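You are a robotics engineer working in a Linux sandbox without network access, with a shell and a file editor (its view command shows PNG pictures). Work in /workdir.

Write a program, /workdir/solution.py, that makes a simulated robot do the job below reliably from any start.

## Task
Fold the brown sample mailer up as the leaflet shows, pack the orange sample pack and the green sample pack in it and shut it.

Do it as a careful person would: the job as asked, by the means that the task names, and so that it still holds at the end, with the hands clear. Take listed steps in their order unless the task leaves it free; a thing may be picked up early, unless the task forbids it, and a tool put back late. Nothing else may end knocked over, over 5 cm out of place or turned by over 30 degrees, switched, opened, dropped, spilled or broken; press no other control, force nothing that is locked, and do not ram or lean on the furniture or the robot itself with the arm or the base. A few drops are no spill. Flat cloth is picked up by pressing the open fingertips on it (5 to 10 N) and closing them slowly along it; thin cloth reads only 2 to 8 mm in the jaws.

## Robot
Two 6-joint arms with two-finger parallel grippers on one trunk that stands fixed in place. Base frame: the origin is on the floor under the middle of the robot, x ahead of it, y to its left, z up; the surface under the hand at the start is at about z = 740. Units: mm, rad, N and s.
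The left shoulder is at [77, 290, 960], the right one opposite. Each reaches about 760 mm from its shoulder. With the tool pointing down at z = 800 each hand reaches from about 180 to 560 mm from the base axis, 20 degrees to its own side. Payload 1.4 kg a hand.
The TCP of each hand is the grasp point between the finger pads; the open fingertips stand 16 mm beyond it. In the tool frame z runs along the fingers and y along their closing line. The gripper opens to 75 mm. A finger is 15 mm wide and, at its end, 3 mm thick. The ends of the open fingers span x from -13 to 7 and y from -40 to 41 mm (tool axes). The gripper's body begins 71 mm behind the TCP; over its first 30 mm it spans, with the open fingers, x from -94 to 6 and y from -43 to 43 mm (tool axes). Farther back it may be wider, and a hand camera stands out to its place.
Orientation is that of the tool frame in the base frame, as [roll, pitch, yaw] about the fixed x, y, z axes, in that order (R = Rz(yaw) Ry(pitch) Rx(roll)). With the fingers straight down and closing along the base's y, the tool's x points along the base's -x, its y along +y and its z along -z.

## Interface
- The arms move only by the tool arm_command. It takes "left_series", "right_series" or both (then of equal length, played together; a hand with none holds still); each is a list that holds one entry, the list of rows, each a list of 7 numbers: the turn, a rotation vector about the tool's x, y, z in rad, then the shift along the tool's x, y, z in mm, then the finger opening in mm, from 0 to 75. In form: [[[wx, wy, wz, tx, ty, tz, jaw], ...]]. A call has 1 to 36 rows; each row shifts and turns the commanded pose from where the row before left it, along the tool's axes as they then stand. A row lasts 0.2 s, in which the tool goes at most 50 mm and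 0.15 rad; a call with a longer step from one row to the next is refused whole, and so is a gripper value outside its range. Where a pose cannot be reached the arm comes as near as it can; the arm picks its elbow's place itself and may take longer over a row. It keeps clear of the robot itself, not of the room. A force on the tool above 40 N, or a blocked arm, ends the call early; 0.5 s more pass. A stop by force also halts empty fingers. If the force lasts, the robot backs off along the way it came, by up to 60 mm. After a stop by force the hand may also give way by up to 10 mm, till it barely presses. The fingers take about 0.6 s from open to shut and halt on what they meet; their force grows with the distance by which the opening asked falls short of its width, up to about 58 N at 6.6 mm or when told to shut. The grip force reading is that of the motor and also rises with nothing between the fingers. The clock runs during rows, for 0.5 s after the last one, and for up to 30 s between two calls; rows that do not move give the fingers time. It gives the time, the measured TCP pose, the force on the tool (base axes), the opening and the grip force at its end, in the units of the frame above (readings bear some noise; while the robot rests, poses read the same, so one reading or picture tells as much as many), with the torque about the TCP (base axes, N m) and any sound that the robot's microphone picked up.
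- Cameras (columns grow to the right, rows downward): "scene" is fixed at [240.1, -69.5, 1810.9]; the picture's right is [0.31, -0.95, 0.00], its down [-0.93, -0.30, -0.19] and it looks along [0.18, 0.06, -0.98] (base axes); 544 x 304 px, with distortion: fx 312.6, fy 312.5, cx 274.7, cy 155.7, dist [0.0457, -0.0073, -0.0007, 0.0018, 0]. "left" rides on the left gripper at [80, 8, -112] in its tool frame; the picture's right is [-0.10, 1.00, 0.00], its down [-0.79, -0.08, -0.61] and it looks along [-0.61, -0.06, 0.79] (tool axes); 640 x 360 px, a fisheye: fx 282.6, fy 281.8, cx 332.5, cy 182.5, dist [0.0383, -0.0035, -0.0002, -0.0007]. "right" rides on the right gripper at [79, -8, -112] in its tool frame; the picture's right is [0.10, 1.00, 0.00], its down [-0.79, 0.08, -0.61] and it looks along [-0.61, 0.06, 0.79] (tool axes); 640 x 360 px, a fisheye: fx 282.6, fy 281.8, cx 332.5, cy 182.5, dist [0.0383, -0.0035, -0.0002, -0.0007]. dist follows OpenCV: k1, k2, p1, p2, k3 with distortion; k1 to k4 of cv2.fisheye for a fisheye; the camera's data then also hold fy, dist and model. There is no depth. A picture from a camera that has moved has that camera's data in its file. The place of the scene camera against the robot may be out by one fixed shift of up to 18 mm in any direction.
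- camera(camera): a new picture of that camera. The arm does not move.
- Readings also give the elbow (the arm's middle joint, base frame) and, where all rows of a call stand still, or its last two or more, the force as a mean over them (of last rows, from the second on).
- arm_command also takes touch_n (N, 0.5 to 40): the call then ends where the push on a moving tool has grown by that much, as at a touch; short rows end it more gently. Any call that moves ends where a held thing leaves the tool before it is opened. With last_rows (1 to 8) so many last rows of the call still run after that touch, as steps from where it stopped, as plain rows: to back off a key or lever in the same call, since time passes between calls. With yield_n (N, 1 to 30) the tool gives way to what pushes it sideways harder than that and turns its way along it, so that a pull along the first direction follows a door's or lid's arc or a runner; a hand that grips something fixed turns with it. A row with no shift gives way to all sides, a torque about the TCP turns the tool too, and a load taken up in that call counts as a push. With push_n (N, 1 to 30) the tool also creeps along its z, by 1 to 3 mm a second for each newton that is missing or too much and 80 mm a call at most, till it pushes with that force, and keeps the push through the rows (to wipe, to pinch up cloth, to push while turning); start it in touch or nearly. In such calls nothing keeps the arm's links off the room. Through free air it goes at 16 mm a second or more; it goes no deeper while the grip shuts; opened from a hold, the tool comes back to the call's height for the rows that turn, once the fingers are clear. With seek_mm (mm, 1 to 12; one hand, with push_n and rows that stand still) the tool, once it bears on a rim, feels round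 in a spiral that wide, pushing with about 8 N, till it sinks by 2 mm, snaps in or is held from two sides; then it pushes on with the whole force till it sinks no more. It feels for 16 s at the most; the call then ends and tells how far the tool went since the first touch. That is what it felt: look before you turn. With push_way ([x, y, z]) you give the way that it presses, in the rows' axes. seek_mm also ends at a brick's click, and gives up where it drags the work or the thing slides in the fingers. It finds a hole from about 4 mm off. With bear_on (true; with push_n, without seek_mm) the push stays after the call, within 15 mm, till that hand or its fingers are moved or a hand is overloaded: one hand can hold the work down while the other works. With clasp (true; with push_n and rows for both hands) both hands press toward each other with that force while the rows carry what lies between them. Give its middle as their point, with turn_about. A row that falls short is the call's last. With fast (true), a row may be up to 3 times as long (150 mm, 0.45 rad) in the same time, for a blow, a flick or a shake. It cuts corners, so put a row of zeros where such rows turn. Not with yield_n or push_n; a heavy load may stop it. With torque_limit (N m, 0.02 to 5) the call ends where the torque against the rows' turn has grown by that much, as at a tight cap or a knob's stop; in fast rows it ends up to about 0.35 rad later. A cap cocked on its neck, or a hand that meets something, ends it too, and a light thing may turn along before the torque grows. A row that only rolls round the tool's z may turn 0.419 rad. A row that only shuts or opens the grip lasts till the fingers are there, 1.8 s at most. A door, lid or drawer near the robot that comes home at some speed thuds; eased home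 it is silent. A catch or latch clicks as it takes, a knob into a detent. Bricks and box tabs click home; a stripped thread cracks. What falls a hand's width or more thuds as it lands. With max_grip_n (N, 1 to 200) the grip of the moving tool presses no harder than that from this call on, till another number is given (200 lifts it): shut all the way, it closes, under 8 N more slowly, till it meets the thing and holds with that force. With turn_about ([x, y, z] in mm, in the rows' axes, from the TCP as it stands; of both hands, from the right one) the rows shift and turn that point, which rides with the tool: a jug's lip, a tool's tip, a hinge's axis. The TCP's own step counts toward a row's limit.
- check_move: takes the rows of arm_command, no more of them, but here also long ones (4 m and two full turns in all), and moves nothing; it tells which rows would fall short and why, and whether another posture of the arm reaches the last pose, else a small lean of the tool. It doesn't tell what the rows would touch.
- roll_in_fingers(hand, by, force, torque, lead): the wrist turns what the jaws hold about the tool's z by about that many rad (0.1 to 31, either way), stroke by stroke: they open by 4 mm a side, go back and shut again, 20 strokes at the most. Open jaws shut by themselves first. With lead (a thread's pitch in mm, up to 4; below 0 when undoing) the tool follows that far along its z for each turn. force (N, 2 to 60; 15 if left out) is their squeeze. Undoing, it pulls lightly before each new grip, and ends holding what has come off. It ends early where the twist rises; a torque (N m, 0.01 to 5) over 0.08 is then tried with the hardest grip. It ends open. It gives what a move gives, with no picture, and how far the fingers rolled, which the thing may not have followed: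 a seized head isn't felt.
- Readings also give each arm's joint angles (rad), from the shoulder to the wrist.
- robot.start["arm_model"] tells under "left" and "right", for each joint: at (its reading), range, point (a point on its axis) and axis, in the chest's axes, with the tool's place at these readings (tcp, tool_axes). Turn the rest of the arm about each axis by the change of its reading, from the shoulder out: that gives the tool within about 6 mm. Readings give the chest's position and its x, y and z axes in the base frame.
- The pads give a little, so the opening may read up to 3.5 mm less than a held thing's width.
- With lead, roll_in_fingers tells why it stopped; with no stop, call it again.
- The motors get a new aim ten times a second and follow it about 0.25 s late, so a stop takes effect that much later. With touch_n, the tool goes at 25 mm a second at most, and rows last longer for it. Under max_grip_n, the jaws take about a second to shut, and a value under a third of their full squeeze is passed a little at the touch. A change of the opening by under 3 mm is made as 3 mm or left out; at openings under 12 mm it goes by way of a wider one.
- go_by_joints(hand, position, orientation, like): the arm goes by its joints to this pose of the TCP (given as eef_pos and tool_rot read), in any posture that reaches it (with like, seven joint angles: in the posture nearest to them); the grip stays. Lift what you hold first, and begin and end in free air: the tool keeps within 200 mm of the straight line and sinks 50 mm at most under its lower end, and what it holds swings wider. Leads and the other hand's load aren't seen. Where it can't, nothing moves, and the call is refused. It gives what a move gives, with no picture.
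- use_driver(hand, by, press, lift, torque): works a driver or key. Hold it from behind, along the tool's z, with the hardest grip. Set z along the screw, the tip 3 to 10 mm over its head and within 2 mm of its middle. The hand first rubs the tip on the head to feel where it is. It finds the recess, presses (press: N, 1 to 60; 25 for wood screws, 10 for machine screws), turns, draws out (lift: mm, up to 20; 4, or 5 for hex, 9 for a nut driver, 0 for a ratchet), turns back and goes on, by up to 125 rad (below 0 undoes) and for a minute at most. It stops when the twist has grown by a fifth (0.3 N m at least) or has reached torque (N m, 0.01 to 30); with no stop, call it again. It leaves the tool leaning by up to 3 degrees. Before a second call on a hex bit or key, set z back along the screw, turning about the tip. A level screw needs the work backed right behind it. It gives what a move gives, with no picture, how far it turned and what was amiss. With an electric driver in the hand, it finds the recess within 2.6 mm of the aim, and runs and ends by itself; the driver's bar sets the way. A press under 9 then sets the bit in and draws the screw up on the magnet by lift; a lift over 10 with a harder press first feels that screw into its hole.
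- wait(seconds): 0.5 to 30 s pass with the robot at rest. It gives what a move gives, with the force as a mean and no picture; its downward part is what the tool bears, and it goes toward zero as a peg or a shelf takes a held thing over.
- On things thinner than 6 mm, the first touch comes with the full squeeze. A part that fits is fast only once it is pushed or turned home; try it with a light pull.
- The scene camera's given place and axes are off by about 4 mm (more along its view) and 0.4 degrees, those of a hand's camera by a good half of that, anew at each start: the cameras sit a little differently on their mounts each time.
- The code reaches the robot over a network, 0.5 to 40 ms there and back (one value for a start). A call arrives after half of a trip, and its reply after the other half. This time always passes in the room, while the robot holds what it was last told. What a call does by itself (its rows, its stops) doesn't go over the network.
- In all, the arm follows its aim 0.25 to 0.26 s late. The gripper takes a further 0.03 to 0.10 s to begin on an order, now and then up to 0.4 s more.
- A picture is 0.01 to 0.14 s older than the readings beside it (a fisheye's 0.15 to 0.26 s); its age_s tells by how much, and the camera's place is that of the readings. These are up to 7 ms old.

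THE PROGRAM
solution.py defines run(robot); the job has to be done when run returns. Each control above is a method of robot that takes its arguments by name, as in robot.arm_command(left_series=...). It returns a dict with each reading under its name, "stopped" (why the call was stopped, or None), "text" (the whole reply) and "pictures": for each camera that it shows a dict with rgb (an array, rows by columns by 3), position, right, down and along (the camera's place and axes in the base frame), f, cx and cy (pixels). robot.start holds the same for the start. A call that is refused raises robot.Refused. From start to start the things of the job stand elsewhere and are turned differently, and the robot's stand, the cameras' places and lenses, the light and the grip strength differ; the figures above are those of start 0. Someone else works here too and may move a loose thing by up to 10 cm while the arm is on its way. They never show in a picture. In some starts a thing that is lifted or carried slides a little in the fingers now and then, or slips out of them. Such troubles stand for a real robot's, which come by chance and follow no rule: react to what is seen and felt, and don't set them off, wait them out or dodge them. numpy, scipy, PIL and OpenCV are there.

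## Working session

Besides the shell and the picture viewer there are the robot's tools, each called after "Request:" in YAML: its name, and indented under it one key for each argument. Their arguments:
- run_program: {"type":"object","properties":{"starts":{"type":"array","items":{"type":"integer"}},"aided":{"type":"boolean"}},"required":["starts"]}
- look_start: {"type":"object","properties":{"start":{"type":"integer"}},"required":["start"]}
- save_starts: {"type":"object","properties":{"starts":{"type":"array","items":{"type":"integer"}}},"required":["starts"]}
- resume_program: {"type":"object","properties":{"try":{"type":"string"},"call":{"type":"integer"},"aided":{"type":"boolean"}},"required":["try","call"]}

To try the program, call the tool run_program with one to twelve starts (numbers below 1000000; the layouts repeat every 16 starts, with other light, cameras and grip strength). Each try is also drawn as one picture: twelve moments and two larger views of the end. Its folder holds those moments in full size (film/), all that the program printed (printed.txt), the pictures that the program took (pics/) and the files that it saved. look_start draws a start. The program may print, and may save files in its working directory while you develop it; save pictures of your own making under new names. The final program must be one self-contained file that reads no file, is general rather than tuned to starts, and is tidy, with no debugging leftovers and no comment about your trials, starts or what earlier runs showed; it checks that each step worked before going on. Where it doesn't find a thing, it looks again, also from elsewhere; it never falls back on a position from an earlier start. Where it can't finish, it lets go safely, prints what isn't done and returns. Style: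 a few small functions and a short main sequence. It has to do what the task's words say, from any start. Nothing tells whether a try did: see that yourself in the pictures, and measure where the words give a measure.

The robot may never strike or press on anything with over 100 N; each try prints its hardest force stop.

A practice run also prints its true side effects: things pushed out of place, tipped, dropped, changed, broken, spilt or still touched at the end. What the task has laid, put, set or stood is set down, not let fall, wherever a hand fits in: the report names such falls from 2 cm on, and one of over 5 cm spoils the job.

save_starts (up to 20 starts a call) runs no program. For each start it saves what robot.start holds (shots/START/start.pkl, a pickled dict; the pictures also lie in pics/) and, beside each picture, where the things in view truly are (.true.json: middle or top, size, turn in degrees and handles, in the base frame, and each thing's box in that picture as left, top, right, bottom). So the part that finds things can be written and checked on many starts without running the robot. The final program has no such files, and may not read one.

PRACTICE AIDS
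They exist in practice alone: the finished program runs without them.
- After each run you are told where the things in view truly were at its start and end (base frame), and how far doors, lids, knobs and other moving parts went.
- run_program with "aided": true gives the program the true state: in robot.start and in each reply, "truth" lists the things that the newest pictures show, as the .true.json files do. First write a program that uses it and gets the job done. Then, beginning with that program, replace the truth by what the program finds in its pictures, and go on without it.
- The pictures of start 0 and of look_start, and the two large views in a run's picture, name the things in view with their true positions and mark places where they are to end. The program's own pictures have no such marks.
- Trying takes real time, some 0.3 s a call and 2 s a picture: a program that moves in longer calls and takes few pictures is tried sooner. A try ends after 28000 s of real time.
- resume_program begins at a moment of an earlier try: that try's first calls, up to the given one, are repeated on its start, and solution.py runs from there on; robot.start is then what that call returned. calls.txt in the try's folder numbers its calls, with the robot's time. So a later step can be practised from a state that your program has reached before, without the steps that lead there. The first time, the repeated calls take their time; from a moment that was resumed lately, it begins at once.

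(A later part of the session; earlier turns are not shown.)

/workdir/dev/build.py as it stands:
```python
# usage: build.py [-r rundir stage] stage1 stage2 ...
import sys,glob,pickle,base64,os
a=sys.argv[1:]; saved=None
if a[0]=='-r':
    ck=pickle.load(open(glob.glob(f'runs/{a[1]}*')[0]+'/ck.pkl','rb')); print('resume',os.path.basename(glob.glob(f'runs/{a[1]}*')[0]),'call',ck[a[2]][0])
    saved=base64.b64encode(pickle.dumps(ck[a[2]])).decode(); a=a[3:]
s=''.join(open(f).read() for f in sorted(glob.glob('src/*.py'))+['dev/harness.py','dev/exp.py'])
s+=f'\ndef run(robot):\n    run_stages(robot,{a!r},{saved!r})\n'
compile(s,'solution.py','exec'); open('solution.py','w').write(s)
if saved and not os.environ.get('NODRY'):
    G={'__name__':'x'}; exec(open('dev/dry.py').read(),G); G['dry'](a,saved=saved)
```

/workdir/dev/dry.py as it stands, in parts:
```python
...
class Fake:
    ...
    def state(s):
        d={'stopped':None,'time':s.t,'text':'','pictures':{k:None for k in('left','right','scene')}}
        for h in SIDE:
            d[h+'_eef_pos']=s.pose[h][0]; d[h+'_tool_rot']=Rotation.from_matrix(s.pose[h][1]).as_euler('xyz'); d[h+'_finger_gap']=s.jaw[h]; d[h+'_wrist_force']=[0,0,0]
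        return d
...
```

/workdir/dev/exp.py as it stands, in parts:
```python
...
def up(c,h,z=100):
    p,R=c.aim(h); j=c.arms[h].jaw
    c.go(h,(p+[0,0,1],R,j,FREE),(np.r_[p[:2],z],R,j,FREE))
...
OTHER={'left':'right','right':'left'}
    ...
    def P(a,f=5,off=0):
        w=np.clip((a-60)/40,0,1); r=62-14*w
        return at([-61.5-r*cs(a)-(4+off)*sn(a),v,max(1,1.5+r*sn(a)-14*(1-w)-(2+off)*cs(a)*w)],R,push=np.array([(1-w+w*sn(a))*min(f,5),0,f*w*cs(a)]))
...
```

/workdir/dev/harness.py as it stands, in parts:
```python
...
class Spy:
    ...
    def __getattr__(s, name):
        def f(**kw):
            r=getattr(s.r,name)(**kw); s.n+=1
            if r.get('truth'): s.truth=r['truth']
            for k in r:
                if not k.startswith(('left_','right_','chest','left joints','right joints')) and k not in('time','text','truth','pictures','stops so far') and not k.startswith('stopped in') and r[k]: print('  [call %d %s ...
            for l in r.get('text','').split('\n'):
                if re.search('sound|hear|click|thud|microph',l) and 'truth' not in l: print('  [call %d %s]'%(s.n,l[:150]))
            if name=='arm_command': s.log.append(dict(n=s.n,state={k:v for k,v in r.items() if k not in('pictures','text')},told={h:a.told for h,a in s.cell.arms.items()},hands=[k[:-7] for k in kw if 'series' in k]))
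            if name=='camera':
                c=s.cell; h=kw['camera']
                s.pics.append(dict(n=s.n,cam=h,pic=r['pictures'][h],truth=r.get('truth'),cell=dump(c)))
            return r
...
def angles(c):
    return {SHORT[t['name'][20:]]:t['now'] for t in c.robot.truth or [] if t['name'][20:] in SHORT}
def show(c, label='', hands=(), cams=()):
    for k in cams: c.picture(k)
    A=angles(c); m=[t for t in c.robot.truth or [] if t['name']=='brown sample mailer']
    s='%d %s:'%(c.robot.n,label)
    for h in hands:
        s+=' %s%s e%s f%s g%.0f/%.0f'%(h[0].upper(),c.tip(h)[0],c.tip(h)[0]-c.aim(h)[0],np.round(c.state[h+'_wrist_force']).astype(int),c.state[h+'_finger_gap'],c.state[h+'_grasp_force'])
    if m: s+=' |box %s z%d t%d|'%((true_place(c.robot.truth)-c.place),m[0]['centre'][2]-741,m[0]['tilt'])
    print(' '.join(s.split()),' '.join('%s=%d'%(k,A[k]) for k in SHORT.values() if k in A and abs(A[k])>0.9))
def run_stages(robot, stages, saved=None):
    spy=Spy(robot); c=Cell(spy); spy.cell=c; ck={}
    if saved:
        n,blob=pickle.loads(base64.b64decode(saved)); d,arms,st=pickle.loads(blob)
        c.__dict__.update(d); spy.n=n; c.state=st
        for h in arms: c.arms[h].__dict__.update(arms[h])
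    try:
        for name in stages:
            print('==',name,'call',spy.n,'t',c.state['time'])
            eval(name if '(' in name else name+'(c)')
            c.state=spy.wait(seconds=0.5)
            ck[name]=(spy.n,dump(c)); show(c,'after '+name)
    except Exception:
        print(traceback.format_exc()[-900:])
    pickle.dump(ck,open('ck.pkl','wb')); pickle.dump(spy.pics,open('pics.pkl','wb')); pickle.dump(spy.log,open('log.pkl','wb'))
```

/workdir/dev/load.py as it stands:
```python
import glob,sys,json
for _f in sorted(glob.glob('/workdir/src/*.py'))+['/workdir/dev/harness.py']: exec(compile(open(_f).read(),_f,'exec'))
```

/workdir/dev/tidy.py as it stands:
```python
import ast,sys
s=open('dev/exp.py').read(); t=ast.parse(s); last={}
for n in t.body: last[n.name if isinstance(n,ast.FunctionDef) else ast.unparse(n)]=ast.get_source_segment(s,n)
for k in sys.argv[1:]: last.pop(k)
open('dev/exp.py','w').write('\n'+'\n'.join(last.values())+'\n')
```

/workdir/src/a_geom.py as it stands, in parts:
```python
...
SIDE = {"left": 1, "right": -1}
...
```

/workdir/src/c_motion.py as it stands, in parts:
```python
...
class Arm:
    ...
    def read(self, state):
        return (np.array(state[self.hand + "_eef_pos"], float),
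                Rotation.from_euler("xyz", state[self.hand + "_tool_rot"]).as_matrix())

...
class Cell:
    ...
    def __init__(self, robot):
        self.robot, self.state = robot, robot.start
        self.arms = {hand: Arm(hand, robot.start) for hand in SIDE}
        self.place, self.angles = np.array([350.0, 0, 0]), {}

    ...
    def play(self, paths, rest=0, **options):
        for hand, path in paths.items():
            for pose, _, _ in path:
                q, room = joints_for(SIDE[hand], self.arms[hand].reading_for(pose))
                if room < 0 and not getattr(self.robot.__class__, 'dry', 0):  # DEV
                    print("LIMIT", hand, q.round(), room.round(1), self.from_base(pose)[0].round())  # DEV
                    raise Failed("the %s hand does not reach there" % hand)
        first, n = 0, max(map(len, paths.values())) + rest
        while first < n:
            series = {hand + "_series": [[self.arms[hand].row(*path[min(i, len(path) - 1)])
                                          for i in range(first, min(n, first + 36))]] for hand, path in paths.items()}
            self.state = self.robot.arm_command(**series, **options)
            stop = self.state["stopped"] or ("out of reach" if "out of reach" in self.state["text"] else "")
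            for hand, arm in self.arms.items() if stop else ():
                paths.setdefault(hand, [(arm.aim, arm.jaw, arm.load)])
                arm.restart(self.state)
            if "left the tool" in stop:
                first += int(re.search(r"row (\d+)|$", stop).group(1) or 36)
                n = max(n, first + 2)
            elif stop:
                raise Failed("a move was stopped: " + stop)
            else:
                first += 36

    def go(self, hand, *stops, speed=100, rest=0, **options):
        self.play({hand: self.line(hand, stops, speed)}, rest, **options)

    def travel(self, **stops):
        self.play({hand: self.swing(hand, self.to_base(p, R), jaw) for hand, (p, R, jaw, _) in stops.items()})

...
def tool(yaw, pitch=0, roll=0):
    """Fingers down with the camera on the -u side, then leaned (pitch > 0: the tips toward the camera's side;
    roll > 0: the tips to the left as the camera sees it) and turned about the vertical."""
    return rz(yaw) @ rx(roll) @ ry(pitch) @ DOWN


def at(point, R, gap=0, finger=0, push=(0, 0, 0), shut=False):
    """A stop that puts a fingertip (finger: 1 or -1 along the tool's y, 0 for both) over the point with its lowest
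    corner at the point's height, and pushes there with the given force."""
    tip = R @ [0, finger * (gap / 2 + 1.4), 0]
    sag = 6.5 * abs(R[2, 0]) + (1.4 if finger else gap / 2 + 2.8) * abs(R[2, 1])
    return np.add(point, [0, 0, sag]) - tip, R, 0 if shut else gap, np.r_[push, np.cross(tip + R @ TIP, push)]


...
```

Request:
resume_program:
  try: "077_start15"
  call: 211
  aided: true

```text
start 15: the program ran to its end; ended at 396 s after 26 calls; force stops 0; side effects: sample mailer is still touched; picture: runs/078_start15/film.png
truly, at the start (base frame, mm): brown sample mailer middle [391.0, 93.0, 741.0], turned -108.0 degrees; orange sample pack middle [458.0, 483.0, 749.0], turned 11.0 degrees; brown sample mailer inside top [394.0, 92.0, 743.0], turned -108.0 degrees; green sample pack middle [363.0, -279.0, 749.0], turned 155.0 degrees; brown sample mailer right inner wall middle [331.0, -96.0, 741.0], turned to 0.0 degrees (shut 90.0, open 0.0); brown sample mailer right wall top middle [341.0, -64.0, 741.0], turned to 0.0 degrees (shut 90.0, open 0.0); brown sample mailer right outer wall middle [352.0, -31.0, 741.0], turned to 0.0 degrees (shut 90.0, open 0.0); brown sample mailer left front ear middle [340.0, 238.0, 741.0], turned to -0.0 degrees (shut 90.0, open 0.0); brown sample mailer right front ear middle [266.0, 4.0, 741.0], turned to -0.0 degrees (shut 90.0, open 0.0); brown sample mailer right back ear middle [441.0, -51.0, 741.0], turned to 0.0 degrees (shut 90.0, open 0.0); brown sample mailer left outer wall middle [430.0, 217.0, 741.0], turned to 0.0 degrees (shut 90.0, open 0.0); brown sample mailer front wall middle [302.0, 121.0, 741.0], turned to 0.0 degrees (shut 90.0, open 0.0); brown sample mailer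 left wall top middle [440.0, 251.0, 741.0], turned to 0.0 degrees (shut 90.0, open 0.0); brown sample mailer left inner wall middle [451.0, 283.0, 741.0], turned to 0.0 degrees (shut 90.0, open 0.0); brown sample mailer right lid wing middle [534.0, -68.0, 741.0], turned to 0.0 degrees (shut 90.0, open 0.0); brown sample mailer left back ear middle [515.0, 183.0, 741.0], turned to 0.0 degrees (shut 90.0, open 0.0)
truly, at the end (base frame, mm): brown sample mailer middle [401.0, 26.0, 741.0], turned -95.0 degrees; orange sample pack middle [458.0, 483.0, 749.0], turned 11.0 degrees; brown sample mailer inside top [405.0, 26.0, 743.0], turned -95.0 degrees; green sample pack middle [363.0, -279.0, 749.0], turned 155.0 degrees; brown sample mailer left outer wall middle [410.0, 125.0, 773.0], turned to 89.5 degrees (shut 90.0, open 0.0); brown sample mailer left inner wall middle [410.0, 117.0, 774.0], turned to 89.9 degrees (shut 90.0, open 0.0); brown sample mailer left back ear middle [445.0, 118.0, 773.0], turned to 89.5 degrees (shut 90.0, open 0.0); brown sample mailer left wall top middle [410.0, 121.0, 805.0], turned to 89.5 degrees (shut 90.0, open 0.0); brown sample mailer left front ear middle [375.0, 124.0, 773.0], turned to 89.5 degrees (shut 90.0, open 0.0); brown sample mailer right front ear middle [357.0, -63.0, 773.0], turned to 93.4 degrees (shut 90.0, open 0.0); brown sample mailer front wall middle [339.0, 32.0, 773.0], turned to 88.3 degrees (shut 90.0, open 0.0); brown sample mailer right back ear middle [427.0, -70.0, 773.0], turned to 92.1 degrees (shut 90.0, open 0.0); brown sample mailer back wall middle [463.0, 21.0, 773.0], turned to 87.9 degrees (shut 90.0, open 0.0); brown sample mailer right outer wall middle [389.0, -103.0, 742.0], turned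 to 0.0 degrees (shut 90.0, open 0.0); brown sample mailer left lid wing middle [515.0, 127.0, 850.0], turned to 1.3 degrees (shut 90.0, open 0.0); brown sample mailer lid middle [505.0, 17.0, 849.0], turned to -40.3 degrees (shut 90.0, open 0.0)
truly, parts that move: brown sample mailer right inner wall turns from 90 (shut) to 0 (open) degrees: 0 at the start, 0 to 13.4 on the way, 13.4 at the end; brown sample mailer right wall top turns from 90 (shut) to 0 (open) degrees: 0 at the start, 0 to 0 on the way, 0 at the end; brown sample mailer right outer wall turns from 90 (shut) to 0 (open) degrees: 0 at the start, 0 to 0 on the way, 0 at the end; brown sample mailer left front ear turns from 90 (shut) to 0 (open) degrees: -0 at the start, -0 to 95.3 on the way, 89.5 at the end; brown sample mailer right front ear turns from 90 (shut) to 0 (open) degrees: -0 at the start, -0 to 93.4 on the way, 93.4 at the end; brown sample mailer right back ear turns from 90 (shut) to 0 (open) degrees: 0 at the start, 0 to 92.1 on the way, 92.1 at the end; brown sample mailer left outer wall turns from 90 (shut) to 0 (open) degrees: 0 at the start, 0 to 90.5 on the way, 89.5 at the end; brown sample mailer front wall turns from 90 (shut) to 0 (open) degrees: 0 at the start, 0 to 92.2 on the way, 88.3 at the end
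== roll(c,'left') call 211 t 366.3
213 260: L[26.7 90.4 31.6] e[ 6.7 -4.5 6.8] f[-4 3 7] g15/18 |box [0. 0. 0.] z0 t0| Lo=90 Lt=36 Li=130 F=88 B=86 LFe=90 RFe=93 LBe=90 RBe=92 lid=-40 Lw=1
214 after roll(c,'left'): |box [0. 0. 0.] z0 t0| Lo=90 Lt=41 Li=128 F=88 B=86 LFe=90 RFe=93 LBe=90 RBe=92 lid=-40 Lw=1
== latch(c,'left') call 214 t 372.1
216 loose: L[27.5 87.7 18.2] e[ 3.5 -3.8 4.2] f[0 0 8] g19/2 |box [ 0.2 0. -0. ] z0 t0| Lo=90 Lt=38 Li=128 F=88 B=87 LFe=90 RFe=93 LBe=90 RBe=92 lid=-40 Lw=1
218 pressed: L[27.9 88.3 17. ] e[ 3.9 -3.2 5. ] f[-5 2 18] g19/1 |box [ 0.2 0. -0. ] z0 t0| Lo=90 Lt=43 Li=123 F=88 B=87 LFe=90 RFe=93 LBe=90 RBe=92 lid=-40 Lw=1
220 pressed: L[27.4 89.7 14.9] e[ 3.4 -1.8 3.9] f[-5 0 25] g19/1 |box [ 0.2 0. -0. ] z0 t0| Lo=89 Lt=60 Li=108 F=88 B=87 LFe=89 RFe=93 LBe=89 RBe=92 lid=-40 Lw=1
222 pressed: L[24.8 92. 11. ] e[0.8 0.5 1. ] f[-6 -2 25] g19/0 |box [ 0.2 0. -0. ] z0 t0| Lo=89 Lt=66 Li=102 F=88 B=87 LFe=89 RFe=93 LBe=89 RBe=92 lid=-40 Lw=1
224 pressed: L[24.3 94.8 10.5] e[0.3 0.8 0.5] f[-6 -3 26] g13/0 |box [ 0.2 0. -0. ] z0 t0| Lo=89 Lt=70 Li=105 F=88 B=87 LFe=89 RFe=93 LBe=89 RBe=92 lid=-40 Lw=1
  [call 225 stopped: stopped in row 4 (left hand): the held thing left the tool; th]
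227 pressed: L[25.3 96.2 8.6] e[ 1.3 0.2 -1.4] f[-10 -1 27] g9/44 |box [ 0.2 0.2 -0. ] z0 t0| Lo=89 Lt=74 Li=105 F=88 B=87 LFe=89 RFe=93 LBe=89 RBe=92 lid=-40 Lw=1
  [call 228 heard: click, click]
  [call 228 heard: click, click]
229 pressed: L[22.7 93.1 5.3] e[-1.3 -0.9 -4.7] f[-4 2 28] g13/0 |box [ 0.2 0.2 -0. ] z0 t0| Lo=90 Lt=88 Li=91 F=88 B=87 LFe=90 RFe=93 LBe=90 RBe=92 lid=-40 Lw=1
231 dwelt: L[22.7 93.2 5.2] e[-1.3 -0.8 -4.8] f[-2 3 27] g14/1 |box [ 0.2 0.2 -0. ] z0 t0| Lo=90 Lt=88 Li=91 F=88 B=87 LFe=90 RFe=93 LBe=90 RBe=92 lid=-40 Lw=1
232 after latch(c,'left'): |box [ 0.2 0.2 -0. ] z0 t0| Lo=90 Lt=88 Li=91 F=88 B=87 LFe=90 RFe=93 LBe=90 RBe=92 lid=-40 Lw=1
== letgo(c,'left') call 232 t 389.9
234 open: L[15.8 95.2 13.5] e[-6.2 1.2 -3.2] f[ 3 -1 -4] g30/0 |box [ 0.2 0.2 -0. ] z0 t0| Lo=89 Lt=89 Li=89 F=88 B=87 LFe=89 RFe=93 LBe=89 RBe=92 lid=-40 Lw=1
236 later: L[15.7 95.3 13.5] e[-6.3 1.3 -3.2] f[ 2 -2 -3] g30/0 |box [ 0.2 0.2 -0. ] z0 t0| Lo=89 Lt=89 Li=89 F=88 B=87 LFe=89 RFe=93 LBe=89 RBe=92 lid=-40 Lw=1
237 after letgo(c,'left'): |box [ 0.2 0.2 -0. ] z0 t0| Lo=89 Lt=89 Li=89 F=88 B=87 LFe=89 RFe=93 LBe=89 RBe=92 lid=-40 Lw=1
```

```bash
cd /workdir && cat >> dev/exp.py <<'EOF'
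def astride(s,z,f,j): return np.array([24,(101-max(j,10)/2)*s,z]),tool(0,-47),j,np.array([0,0,-f,0,0,0.])
def latch(c,h):
    s=SIDE[h]; o=OTHER[h]; P=lambda *a:astride(s,*a); c.clicks=0
    c.go(h,P(16,0,13),P(14,3,19),speed=20,rest=1,max_grip_n=200)
    z,f=13,5
    while f<22:
        c.go(h,P(z,f,19),speed=20,rest=2); print(round(c.state[h+'_wrist_force'][2]),end=' ')
        if c.state[h+'_wrist_force'][2]>23 and f>10: break
        z,f=z-0.7,f+3
    show(c,'pressed',[h],[o])
    for j in (14,10,14,10,14,10,14):
        c.go(h,P(z,f,j),speed=20,rest=3); show(c,'j%d'%j,[h],[o])
        if c.clicks: break
    c.go(h,P(9,3,14)); c.go(h,P(9,3,0),rest=2,max_grip_n=25); show(c,'holds',[h],[o]); c.angles.update({h+' outer':90,h+' rim':90,h+' inner':90})
def away(c,h):
    s=SIDE[h]; up(c,h,110); c.travel(**{h:at([0,230*s,140],tool(-20*s,-10))})
EOF
python3 - <<'EOF'
s=open('/workdir/src/c_motion.py').read()
s=s.replace('''            stop = self.state["stopped"]''','''            self.clicks += str(self.state.get("heard")).count("click")
            stop = self.state["stopped"]''').replace("self.place, self.angles = np.array([350.0, 0, 0]), {}","self.place, self.angles, self.clicks = np.array([350.0, 0, 0]), {}, 0")
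open('/workdir/src/c_motion.py','w').write(s)
s=open('/workdir/dev/harness.py').read()
s=s.replace("if re.search('sound|hear|click|thud|microph',l) and 'truth' not in l","if 0").replace("and r[k]: print","and r[k] and 'left the tool' not in str(r[k]): print").replace("traceback.format_exc()[-900:]","'\\n'.join(l[:160] for l in traceback.format_exc().split('\\n') if not l.startswith('    '))[-500:]")
open('/workdir/dev/harness.py','w').write(s)
EOF
python3 dev/tidy.py;  python3 dev/build.py -r 078 "latch(c,'left')" "c.angles.update({'left outer':90,'left rim':90,'left inner':90}),c.go('left',astride(1,9,3,14)),c.go('left',astride(1,9,3,0),rest=2,max_grip_n=25)" "away(c,'right')" "sweep(c,'right')" "roll(c,'right')" "latch(c,'right')" | cut -c1-150 | sed 's/lfin:left [a-z ]*: -*[0-9]*,*//g'
```

```text
resume 078_start15 call 232
end c.angles.update({'left outer':90,'left rim':90,'left inner':90}),c.go('left',astride(1,9,3,14)),c.go('left',astride(1,9,3,0),rest=2,max_grip_n=25)
under {rfin:right inner: -2}
260 {rfin:right back ear: 2}
0 0 0 0 0 0 pressed {rfin:right back ear: 2}
j10 {rfin:right front ear: 1, rfin:right back ear: -1}
j10 {rfin:right front ear: 1, rfin:right back ear: -1}
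j10 {rfin:right front ear: 1, rfin:right back ear: -1}
holds {rfin:right front ear: -4, rfin:right back ear: -4}
time 41
```

Request:
resume_program:
  try: "078_start15"
  call: 232
  aided: true

```text
start 15: the program ran to its end; ended at 434 s after 37 calls; force stops 0; side effects: sample mailer right side is still touched; sample mailer right inner is still touched; sample mailer left side is still touched; sample mailer left inner is still touched; sample mailer right roll is still touched; sample mailer left roll is still touched; picture: runs/079_start15/film.png
truly, at the start (base frame, mm): brown sample mailer middle [391.0, 93.0, 741.0], turned -108.0 degrees; orange sample pack middle [458.0, 483.0, 749.0], turned 11.0 degrees; brown sample mailer inside top [394.0, 92.0, 743.0], turned -108.0 degrees; green sample pack middle [363.0, -279.0, 749.0], turned 155.0 degrees; brown sample mailer right inner wall middle [331.0, -96.0, 741.0], turned to 0.0 degrees (shut 90.0, open 0.0); brown sample mailer right wall top middle [341.0, -64.0, 741.0], turned to 0.0 degrees (shut 90.0, open 0.0); brown sample mailer right outer wall middle [352.0, -31.0, 741.0], turned to 0.0 degrees (shut 90.0, open 0.0); brown sample mailer left front ear middle [340.0, 238.0, 741.0], turned to -0.0 degrees (shut 90.0, open 0.0); brown sample mailer right front ear middle [266.0, 4.0, 741.0], turned to -0.0 degrees (shut 90.0, open 0.0); brown sample mailer right back ear middle [441.0, -51.0, 741.0], turned to 0.0 degrees (shut 90.0, open 0.0); brown sample mailer left outer wall middle [430.0, 217.0, 741.0], turned to 0.0 degrees (shut 90.0, open 0.0); brown sample mailer front wall middle [302.0, 121.0, 741.0], turned to 0.0 degrees (shut 90.0, open 0.0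); brown sample mailer left wall top middle [440.0, 251.0, 741.0], turned to 0.0 degrees (shut 90.0, open 0.0); brown sample mailer left inner wall middle [451.0, 283.0, 741.0], turned to 0.0 degrees (shut 90.0, open 0.0); brown sample mailer right lid wing middle [534.0, -68.0, 741.0], turned to 0.0 degrees (shut 90.0, open 0.0); brown sample mailer left back ear middle [515.0, 183.0, 741.0], turned to 0.0 degrees (shut 90.0, open 0.0)
truly, at the end (base frame, mm): brown sample mailer middle [403.0, 28.0, 741.0], turned -95.0 degrees; orange sample pack middle [458.0, 483.0, 749.0], turned 11.0 degrees; green sample pack middle [363.0, -279.0, 749.0], turned 155.0 degrees; brown sample mailer right outer wall middle [395.0, -70.0, 773.0], turned to 90.0 degrees (shut 90.0, open 0.0); brown sample mailer right inner wall middle [396.0, -64.0, 774.0], turned to 91.1 degrees (shut 90.0, open 0.0); brown sample mailer left outer wall middle [411.0, 126.0, 773.0], turned to 90.3 degrees (shut 90.0, open 0.0); brown sample mailer right wall top middle [396.0, -67.0, 805.0], turned to 89.4 degrees (shut 90.0, open 0.0); brown sample mailer right front ear middle [361.0, -64.0, 772.0], turned to 89.6 degrees (shut 90.0, open 0.0); brown sample mailer left front ear middle [376.0, 125.0, 772.0], turned to 89.9 degrees (shut 90.0, open 0.0); brown sample mailer back wall middle [465.0, 23.0, 773.0], turned to 88.7 degrees (shut 90.0, open 0.0); brown sample mailer left lid wing middle [515.0, 129.0, 850.0], turned to 1.3 degrees (shut 90.0, open 0.0); brown sample mailer right lid wing middle [497.0, -91.0, 850.0], turned to 0.0 degrees (shut 90.0, open 0.0); brown sample mailer front wall middle [341.0, 33.0, 773.0], turned to 88.9 degrees (shut 90.0, open 0.0); brown sample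 mailer lid middle [506.0, 19.0, 849.0], turned to -40.4 degrees (shut 90.0, open 0.0); brown sample mailer tuck flap middle [564.0, 15.0, 915.0], turned to -0.0 degrees (shut 90.0, open 0.0); mailer leaflet middle [860.0, 96.0, 873.0], turned -102.0 degrees
truly, parts that move: brown sample mailer right inner wall turns from 90 (shut) to 0 (open) degrees: 0 at the start, 0 to 127.8 on the way, 91.1 at the end; brown sample mailer right wall top turns from 90 (shut) to 0 (open) degrees: 0 at the start, 0 to 89.4 on the way, 89.4 at the end; brown sample mailer right outer wall turns from 90 (shut) to 0 (open) degrees: 0 at the start, -0.1 to 90.5 on the way, 90 at the end; brown sample mailer left front ear turns from 90 (shut) to 0 (open) degrees: -0 at the start, -0 to 95.3 on the way, 89.9 at the end; brown sample mailer right front ear turns from 90 (shut) to 0 (open) degrees: -0 at the start, -0 to 93.4 on the way, 89.6 at the end; brown sample mailer right back ear turns from 90 (shut) to 0 (open) degrees: 0 at the start, 0 to 92.1 on the way, 89.6 at the end; brown sample mailer left outer wall turns from 90 (shut) to 0 (open) degrees: 0 at the start, 0 to 90.5 on the way, 90.3 at the end; brown sample mailer front wall turns from 90 (shut) to 0 (open) degrees: 0 at the start, 0 to 88.9 on the way, 88.9 at the end
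== c.angles.update({'left outer':90,'left rim':90,'left inner':90}),c.go('left',astride(1,9,3,14)),c.go('left',astride(1,9,3,0),rest=2,max_grip_n=25) call 232 t 389.9
235 after c.angles.update({'left outer':90,'left rim':90,'left inner':90}),c.go('left',astride(1,9,3,14)),c.go('left',astride(1,9,3,0),rest=2,max_grip_n=25): |box [ 0.2 0.2 -0. ] z0 t0| Lo=89 Lt=89 Li=91 F=88 B=87 LFe=89 RFe=93 LBe=89 RBe=92 Lw=1
== away(c,'right') call 235 t 393.0
238 after away(c,'right'): |box [0.3 0.2 0. ] z1 t0| Lo=89 Lt=89 Li=91 Ri=13 F=88 B=87 LFe=89 LBe=89 lid=-40 Lw=1
== sweep(c,'right') call 238 t 399.1
247 under: R[ -6.2 -222.8 4.1] e[-3.2 -0.9 -3.4] f[ 0 -4 4] g0/38 |box [ 0.2 0.1 -0. ] z1 t0| Lo=89 Lt=89 Li=90 Ri=15 F=88 B=87 LFe=89 RFe=93 LBe=89 Lw=1
249 up: R[ 15. -103.6 108.1] e[-0.8 3.1 -5.3] f[-2 -3 2] g0/38 |box [0.6 0.4 0.2] z1 t0| Lo=89 Lt=89 Li=90 Ro=78 Rt=6 Ri=23 B=87 LFe=89 RFe=93 LBe=89 RBe=92
250 after sweep(c,'right'): |box [0.6 0.4 0.2] z1 t0| Lo=89 Lt=89 Li=90 Ro=78 Rt=6 Ri=22 B=87 LFe=89 RFe=93 LBe=89 RBe=92
== roll(c,'right') call 250 t 414.4
252 260: R[ 26.2 -92.4 27.3] e[6.2 2.5 2.6] f[-3 -3 8] g13/17 |box [1.3 0.9 0.4] z0 t0| Lo=89 Lt=89 Li=90 Ro=90 Rt=44 Ri=127 B=88 LFe=89 RFe=90 LBe=89 RBe=90
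253 after roll(c,'right'): |box [1.3 0.9 0.4] z0 t0| Lo=89 Lt=89 Li=90 Ro=90 Rt=47 Ri=125 B=88 LFe=89 RFe=90 LBe=89 RBe=90
== latch(c,'right') call 253 t 420.1
21 28 29 258 pressed: R[ 28.3 -94.1 11.4] e[ 4.3 -2.6 -0.2] f[-5 0 29] g19/1 |box [0.9 1.2 0.6] z0 t0| Lo=89 Lt=89 Li=90 Ro=89 Rt=76 Ri=93 F=88 B=88 LFe=89 RFe=89 LBe=89 RBe=89
260 j14: R[ 28.2 -94.7 13.3] e[ 4.2 -0.7 1.7] f[-5 0 28] g17/20 |box [0.9 1.2 0.6] z0 t0| Lo=89 Lt=89 Li=90 Ro=89 Rt=74 Ri=96 F=88 B=88 LFe=89 RFe=89 LBe=89 RBe=89
263 j10: R[ 27.2 -98.8 14. ] e[ 3.2 -2.8 2.4] f[ 3 5 20] g9/47 |box [1.3 1.2 0.4] z0 t0| Lo=90 Lt=89 Li=90 Ro=89 Rt=72 Ri=107 B=87 LFe=89 RFe=89 LBe=89 RBe=89 Lw=1
  [call 264 heard: click, click]
265 j14: R[ 26.1 -93.4 12.6] e[2.1 0.6 1. ] f[-1 -2 24] g14/1 |box [1.3 1.2 0.4] z0 t0| Lo=90 Lt=89 Li=90 Ro=89 Rt=88 Ri=91 B=88 LFe=89 RFe=89 LBe=89 RBe=89 Lw=1
268 holds: R[ 29.9 -95.3 14.8] e[5.9 0.7 5.8] f[-3 -2 22] g9/32 |box [1.3 1.2 0.4] z0 t0| Lo=90 Lt=89 Li=90 Ro=90 Rt=89 Ri=91 B=88 LFe=89 RFe=89 LBe=89 RBe=89 Lw=1
269 after latch(c,'right'): |box [1.3 1.2 0.4] z0 t0| Lo=90 Lt=89 Li=90 Ro=90 Rt=89 Ri=91 B=88 LFe=89 RFe=89 LBe=89 RBe=89 Lw=1
```

```bash
cd /workdir && ls && ls src dev && wc -l src/* dev/*.py && cat src/a_geom.py src/b_mailer.py
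```

```text
dev
pics
runs
shots
solution.py
src
start0
v
dev:
Q.py
base0.py
bot.py
build.py
c1.py
c2.py
c3.py
c4.py
c5.py
cam.py
colS.pkl
crop.py
dry.py
e.py
end.py
exp.py
exp_old.py
fit0.py
harness.py
k1.py
k2.py
kin.py
load.py
model.py
mont.py
obs.pkl
p.sh
q.py
t1.py
t10.py
t11.py
t2.py
t3.py
t4.py
t5.py
t6.py
t7.py
t8.py
t9.py
tidy.py

src:
a_geom.py
b_mailer.py
b_vision.py
c_motion.py
   145 src/a_geom.py
    33 src/b_mailer.py
   103 src/b_vision.py
   230 src/c_motion.py
    19 dev/Q.py
    26 dev/base0.py
    51 dev/bot.py
    11 dev/build.py
    18 dev/c1.py
    18 dev/c2.py
    25 dev/c3.py
    35 dev/c4.py
    11 dev/c5.py
    25 dev/cam.py
    10 dev/crop.py
    53 dev/dry.py
     4 dev/e.py
     4 dev/end.py
   134 dev/exp.py
   381 dev/exp_old.py
    30 dev/fit0.py
    60 dev/harness.py
    20 dev/k1.py
    13 dev/k2.py
    42 dev/kin.py
     2 dev/load.py
    27 dev/model.py
    12 dev/mont.py
     5 dev/q.py
    24 dev/t1.py
    17 dev/t10.py
    12 dev/t11.py
    24 dev/t2.py
    40 dev/t3.py
    10 dev/t4.py
    31 dev/t5.py
    17 dev/t6.py
    10 dev/t7.py
    15 dev/t8.py
    32 dev/t9.py
     5 dev/tidy.py
  1784 total
import re

import cv2
import numpy as np
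from scipy.ndimage import map_coordinates
from scipy.optimize import least_squares
from scipy.spatial.transform import Rotation

# ---------------------------------------------------------------- geometry

SIDE = {"left": 1, "right": -1}
TABLE = 740.0
CARD = 3.0
DOWN = np.diag([-1.0, 1.0, -1.0])
TIP = np.array([0.0, 0.0, 16.0])
norm = np.linalg.norm


def turn(vector):
    return Rotation.from_rotvec(vector).as_matrix()


def turn_vector(R):
    return Rotation.from_matrix(R).as_rotvec()


def rx(deg):
    c, s = np.cos(np.radians(deg)), np.sin(np.radians(deg))
    return np.array([[1, 0, 0], [0, c, -s], [0, s, c]])


def ry(deg):
    c, s = np.cos(np.radians(deg)), np.sin(np.radians(deg))
    return np.array([[c, 0, s], [0, 1, 0], [-s, 0, c]])


def rz(deg):
    c, s = np.cos(np.radians(deg)), np.sin(np.radians(deg))
    return np.array([[c, -s, 0], [s, c, 0], [0, 0, 1]])


def compose(a, b):
    """Poses are pairs (position, rotation matrix); b is given in a's frame."""
    return a[0] + a[1] @ b[0], a[1] @ b[1]


def inverse(a):
    return -a[1].T @ a[0], a[1].T


# ---------------------------------------------------------------- arm model (joint angles in degrees)

JOINT_MIN = np.array([-148.0, -88, 2, -88, 2, -118])
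JOINT_MAX = np.array([173.0, 118, 175, 88, 178, 118])
FLANGE = np.array([[0, 0, 1.0], [0, 1, 0], [-1, 0, 0]])


def chain(side, q):
    """The TCP pose, and a point on and the direction of each joint's axis."""
    r1 = rz(-side * q[0])
    r2 = r1 @ ry(q[1])
    r3 = r2 @ ry(q[2] - 90)
    r4 = r3 @ ry(q[3])
    r5 = r4 @ rz(side * (q[4] - 90))
    r6 = r5 @ rx(-side * q[5])
    points = np.cumsum([[60, 300 * side, 960], r1 @ [20, 0, 0], r2 @ [0, 0, 264], r3 @ [245, 0, 60],
                        r4 @ [74, 0, 0], [0, 0, 0]], axis=0)
    axes = np.array([[0, 0, -side], r1[:, 1], r1[:, 1], r1[:, 1], side * r4[:, 2], -side * r5[:, 0]])
    return (points[5] + r6 @ [166.3, 0, -44], r6 @ FLANGE), points, axes


def joints_for(side, pose):
    """Joint angles for a TCP pose, and the room left to the nearest limit (below 0: out of reach)."""
    p, R = pose
    wrist = p - R @ [44, 0, 166.3] - [60, 300 * side, 960]
    heading = np.degrees(np.arctan2(wrist[1], wrist[0]))
    M = rz(-heading) @ R @ FLANGE.T
    yaw, pitch = np.degrees([np.arcsin(np.clip(M[1, 0], -1, 1)), np.arctan2(-M[2, 0], M[0, 0])])
    M = rz(-yaw) @ ry(-pitch) @ M
    roll = np.degrees(np.arctan2(M[2, 1], M[1, 1]))
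    r, _, z = [np.hypot(wrist[0], wrist[1]) - 20, 0, wrist[2]] - ry(pitch) @ [74, 0, 0]
    a, b = 264.0, np.hypot(245, 60)
    d = np.hypot(r, z)
    shoulder = np.degrees(np.arctan2(r, z) - np.arccos(np.clip((a * a + d * d - b * b) / (2 * a * d), -1, 1)))
    elbow = np.degrees(np.arccos(np.clip((d * d - a * a - b * b) / (2 * a * b), -1, 1)) + np.arctan2(60, 245))
    q = np.array([-side * heading, shoulder, elbow, pitch - shoulder - elbow + 90, 90 + side * yaw, -side * roll])
    return q, min((q - JOINT_MIN).min(), (JOINT_MAX - q).min(), a + b - d)


def error_modes(side, q):
    """Columns: how each possible flaw of the arm shifts (mm) and turns (rad) the TCP."""
    (p, R), points, axes = chain(side, q)

    def twist(axis, centre):
        return np.radians(np.r_[np.cross(axis, p - centre), axis])

    masses = [1.25, 0.85, 0.46, 0.35, 0.6]
    centres = np.vstack([(points[1:4] + points[2:5]) / 2, points[4] + np.outer([20, 75], R[:, 2])])
    load = [axes[i] @ np.cross(masses[i - 1:] @ (centres[i - 1:] - points[i]), [0, 0, -0.00981]) for i in (1, 2, 3)]
    offsets = [twist(a, c) for a, c in zip(axes, points)]
    shifts = [np.r_[a, 0, 0, 0] for a in [*R.T, *np.eye(3)]]
    leans = [twist(a, p) for a in R.T[:2]] + [twist(a, [350, 100 * side, 800]) for a in np.eye(3)]
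    return np.array(offsets + shifts + leans + [offsets[i + 1] * (load[i] - m) for i, m in enumerate((7, 4, 0))]).T


ERROR_MEAN = np.r_[np.zeros(15), -1.3, 0, 0.1, 0.2, 0.6]
ERROR_SPREAD = np.r_[0.7, 1, 1.2, 2, 2, 3, [2.5] * 3, [6] * 3, 1.5, 1.5, 0.8, 0.8, 0.8, 0.07, 0.2, 0.5]


# ---------------------------------------------------------------- cameras

def given_pose(pic):
    u, _, v = np.linalg.svd(np.array([pic["right"], pic["down"], pic["along"]], float).T)
    return np.array(pic["position"], float), u @ v


def project(pic, pose, points):
    X, k = (np.asarray(points, float) - pose[0]) @ pose[1], pic["dist"]
    if pic["model"] == "fisheye":
        r = np.hypot(X[..., 0], X[..., 1]) + 1e-9
        t = np.arctan2(r, X[..., 2])
        g = t * np.polyval([*k[::-1], 1], np.minimum(t, 1.6) ** 2) / r
        x, y = X[..., 0] * g, X[..., 1] * g
    else:
        a, b = X[..., 0] / np.maximum(X[..., 2], 1), X[..., 1] / np.maximum(X[..., 2], 1)
        r2 = np.minimum(a * a + b * b, 3)
        g = np.polyval([k[4], k[1], k[0], 1], r2)
        x = a * g + 2 * k[2] * a * b + k[3] * (r2 + 2 * a * a)
        y = b * g + 2 * k[3] * a * b + k[2] * (r2 + 2 * b * b)
    return np.stack([x * pic["f"] + pic["cx"], y * pic["fy"] + pic["cy"]], -1)


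def rays(pic, pose, pixels):
    K = np.array([[pic["f"], 0, pic["cx"]], [0, pic["fy"], pic["cy"]], [0, 0, 1]])
    undistort = cv2.fisheye.undistortPoints if pic["model"] == "fisheye" else cv2.undistortPoints
    flat = undistort(np.array(pixels, float).reshape(-1, 1, 2), K, np.array(pic["dist"], float)).reshape(-1, 2)
    return np.c_[flat, np.ones(len(flat))] @ pose[1].T


def top_view(pic, pose, xs, ys, z):
    """The picture as it falls on a level plane: rows follow xs, columns ys."""
    X, Y = np.meshgrid(xs, ys, indexing="ij")
    uv = project(pic, pose, np.stack([X, Y, np.full(X.shape, z)], -1)).astype(np.float32)
    return cv2.remap(pic["rgb"], uv[..., 0], uv[..., 1], cv2.INTER_LINEAR)


# ---------------------------------------------------------------- the mailer
# Mailer frame: origin on the table under the middle of the floor panel, u toward the lid, v to the left.
# A panel: the one it hangs on, a point of their crease, the way from the crease into it, its outline when flat.

def mirrored(half):
    return half + [(u, -v) for u, v in half[::-1]]


EAR = [(65, 94.8), (122.3, 94.8), (119.7, 127.3), (106.3, 151.3), (68, 151.3), (65, 148)]
WING = [(127.5, 86.7), (127.5, 93), (129, 98), (138, 112.5), (157.5, 129.2), (178.3, 140.4), (218.2, 140.4), (237.6, 86.7)]
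PANELS = {"floor": (None, (0, 0), (1, 0), mirrored([(-61.5, 98.2), (61.5, 98.2)])),
          "front": ("floor", (-61.5, 0), (-1, 0), mirrored([(-113.5, 3), (-117, 8), (-124, 10), (-124, 94.8), (-61.5, 94.8)])),
          "back": ("floor", (61.5, 0), (1, 0), mirrored([(61.5, 94.8), (124.6, 94.8)])),
          "lid": ("back", (124.6, 0), (1, 0), mirrored([(124.6, 86.7), (244, 86.7)])),
          "tuck": ("lid", (244, 0), (1, 0), mirrored([(244, 82.8), (284, 81.8), (295, 74.6), (300.4, 62.5)]))}
for _hand, _side in SIDE.items():
    for _name, _parent, _crease, _outline in (
            ("front ear", "front", 94.8, [(-u, v) for u, v in EAR]), ("back ear", "back", 94.8, EAR), ("wing", "lid", 86.7, WING),
            ("outer", "floor", 98.2, [(-63, 98.2), (-63, 161), (63, 161), (63, 98.2)]),
            ("rim", _hand + " outer", 161, [(-59.1, 161), (-58.8, 168), (58.8, 168), (59.1, 161)]),
            ("inner", _hand + " rim", 168, [(-58.8, 168), (-56, 227.8), (56, 227.8), (58.8, 168)])):
        PANELS[_hand + " " + _name] = _parent, (0, _crease * _side), (0, _side), [(u, v * _side) for u, v in _outline]


def fold(angles):
    """Each panel's pose (from its flat place to its folded one) at these crease angles; those left out are 0."""
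    poses = {None: (np.zeros(3), np.eye(3))}
    for name, (parent, crease, way, _) in PANELS.items():
        R, pivot = turn(np.radians(angles.get(name, 0)) * np.array([way[1], -way[0], 0])), np.array([*crease, CARD / 2])
        poses[name] = compose(poses[parent], (pivot - R @ pivot, R))
    return poses
```

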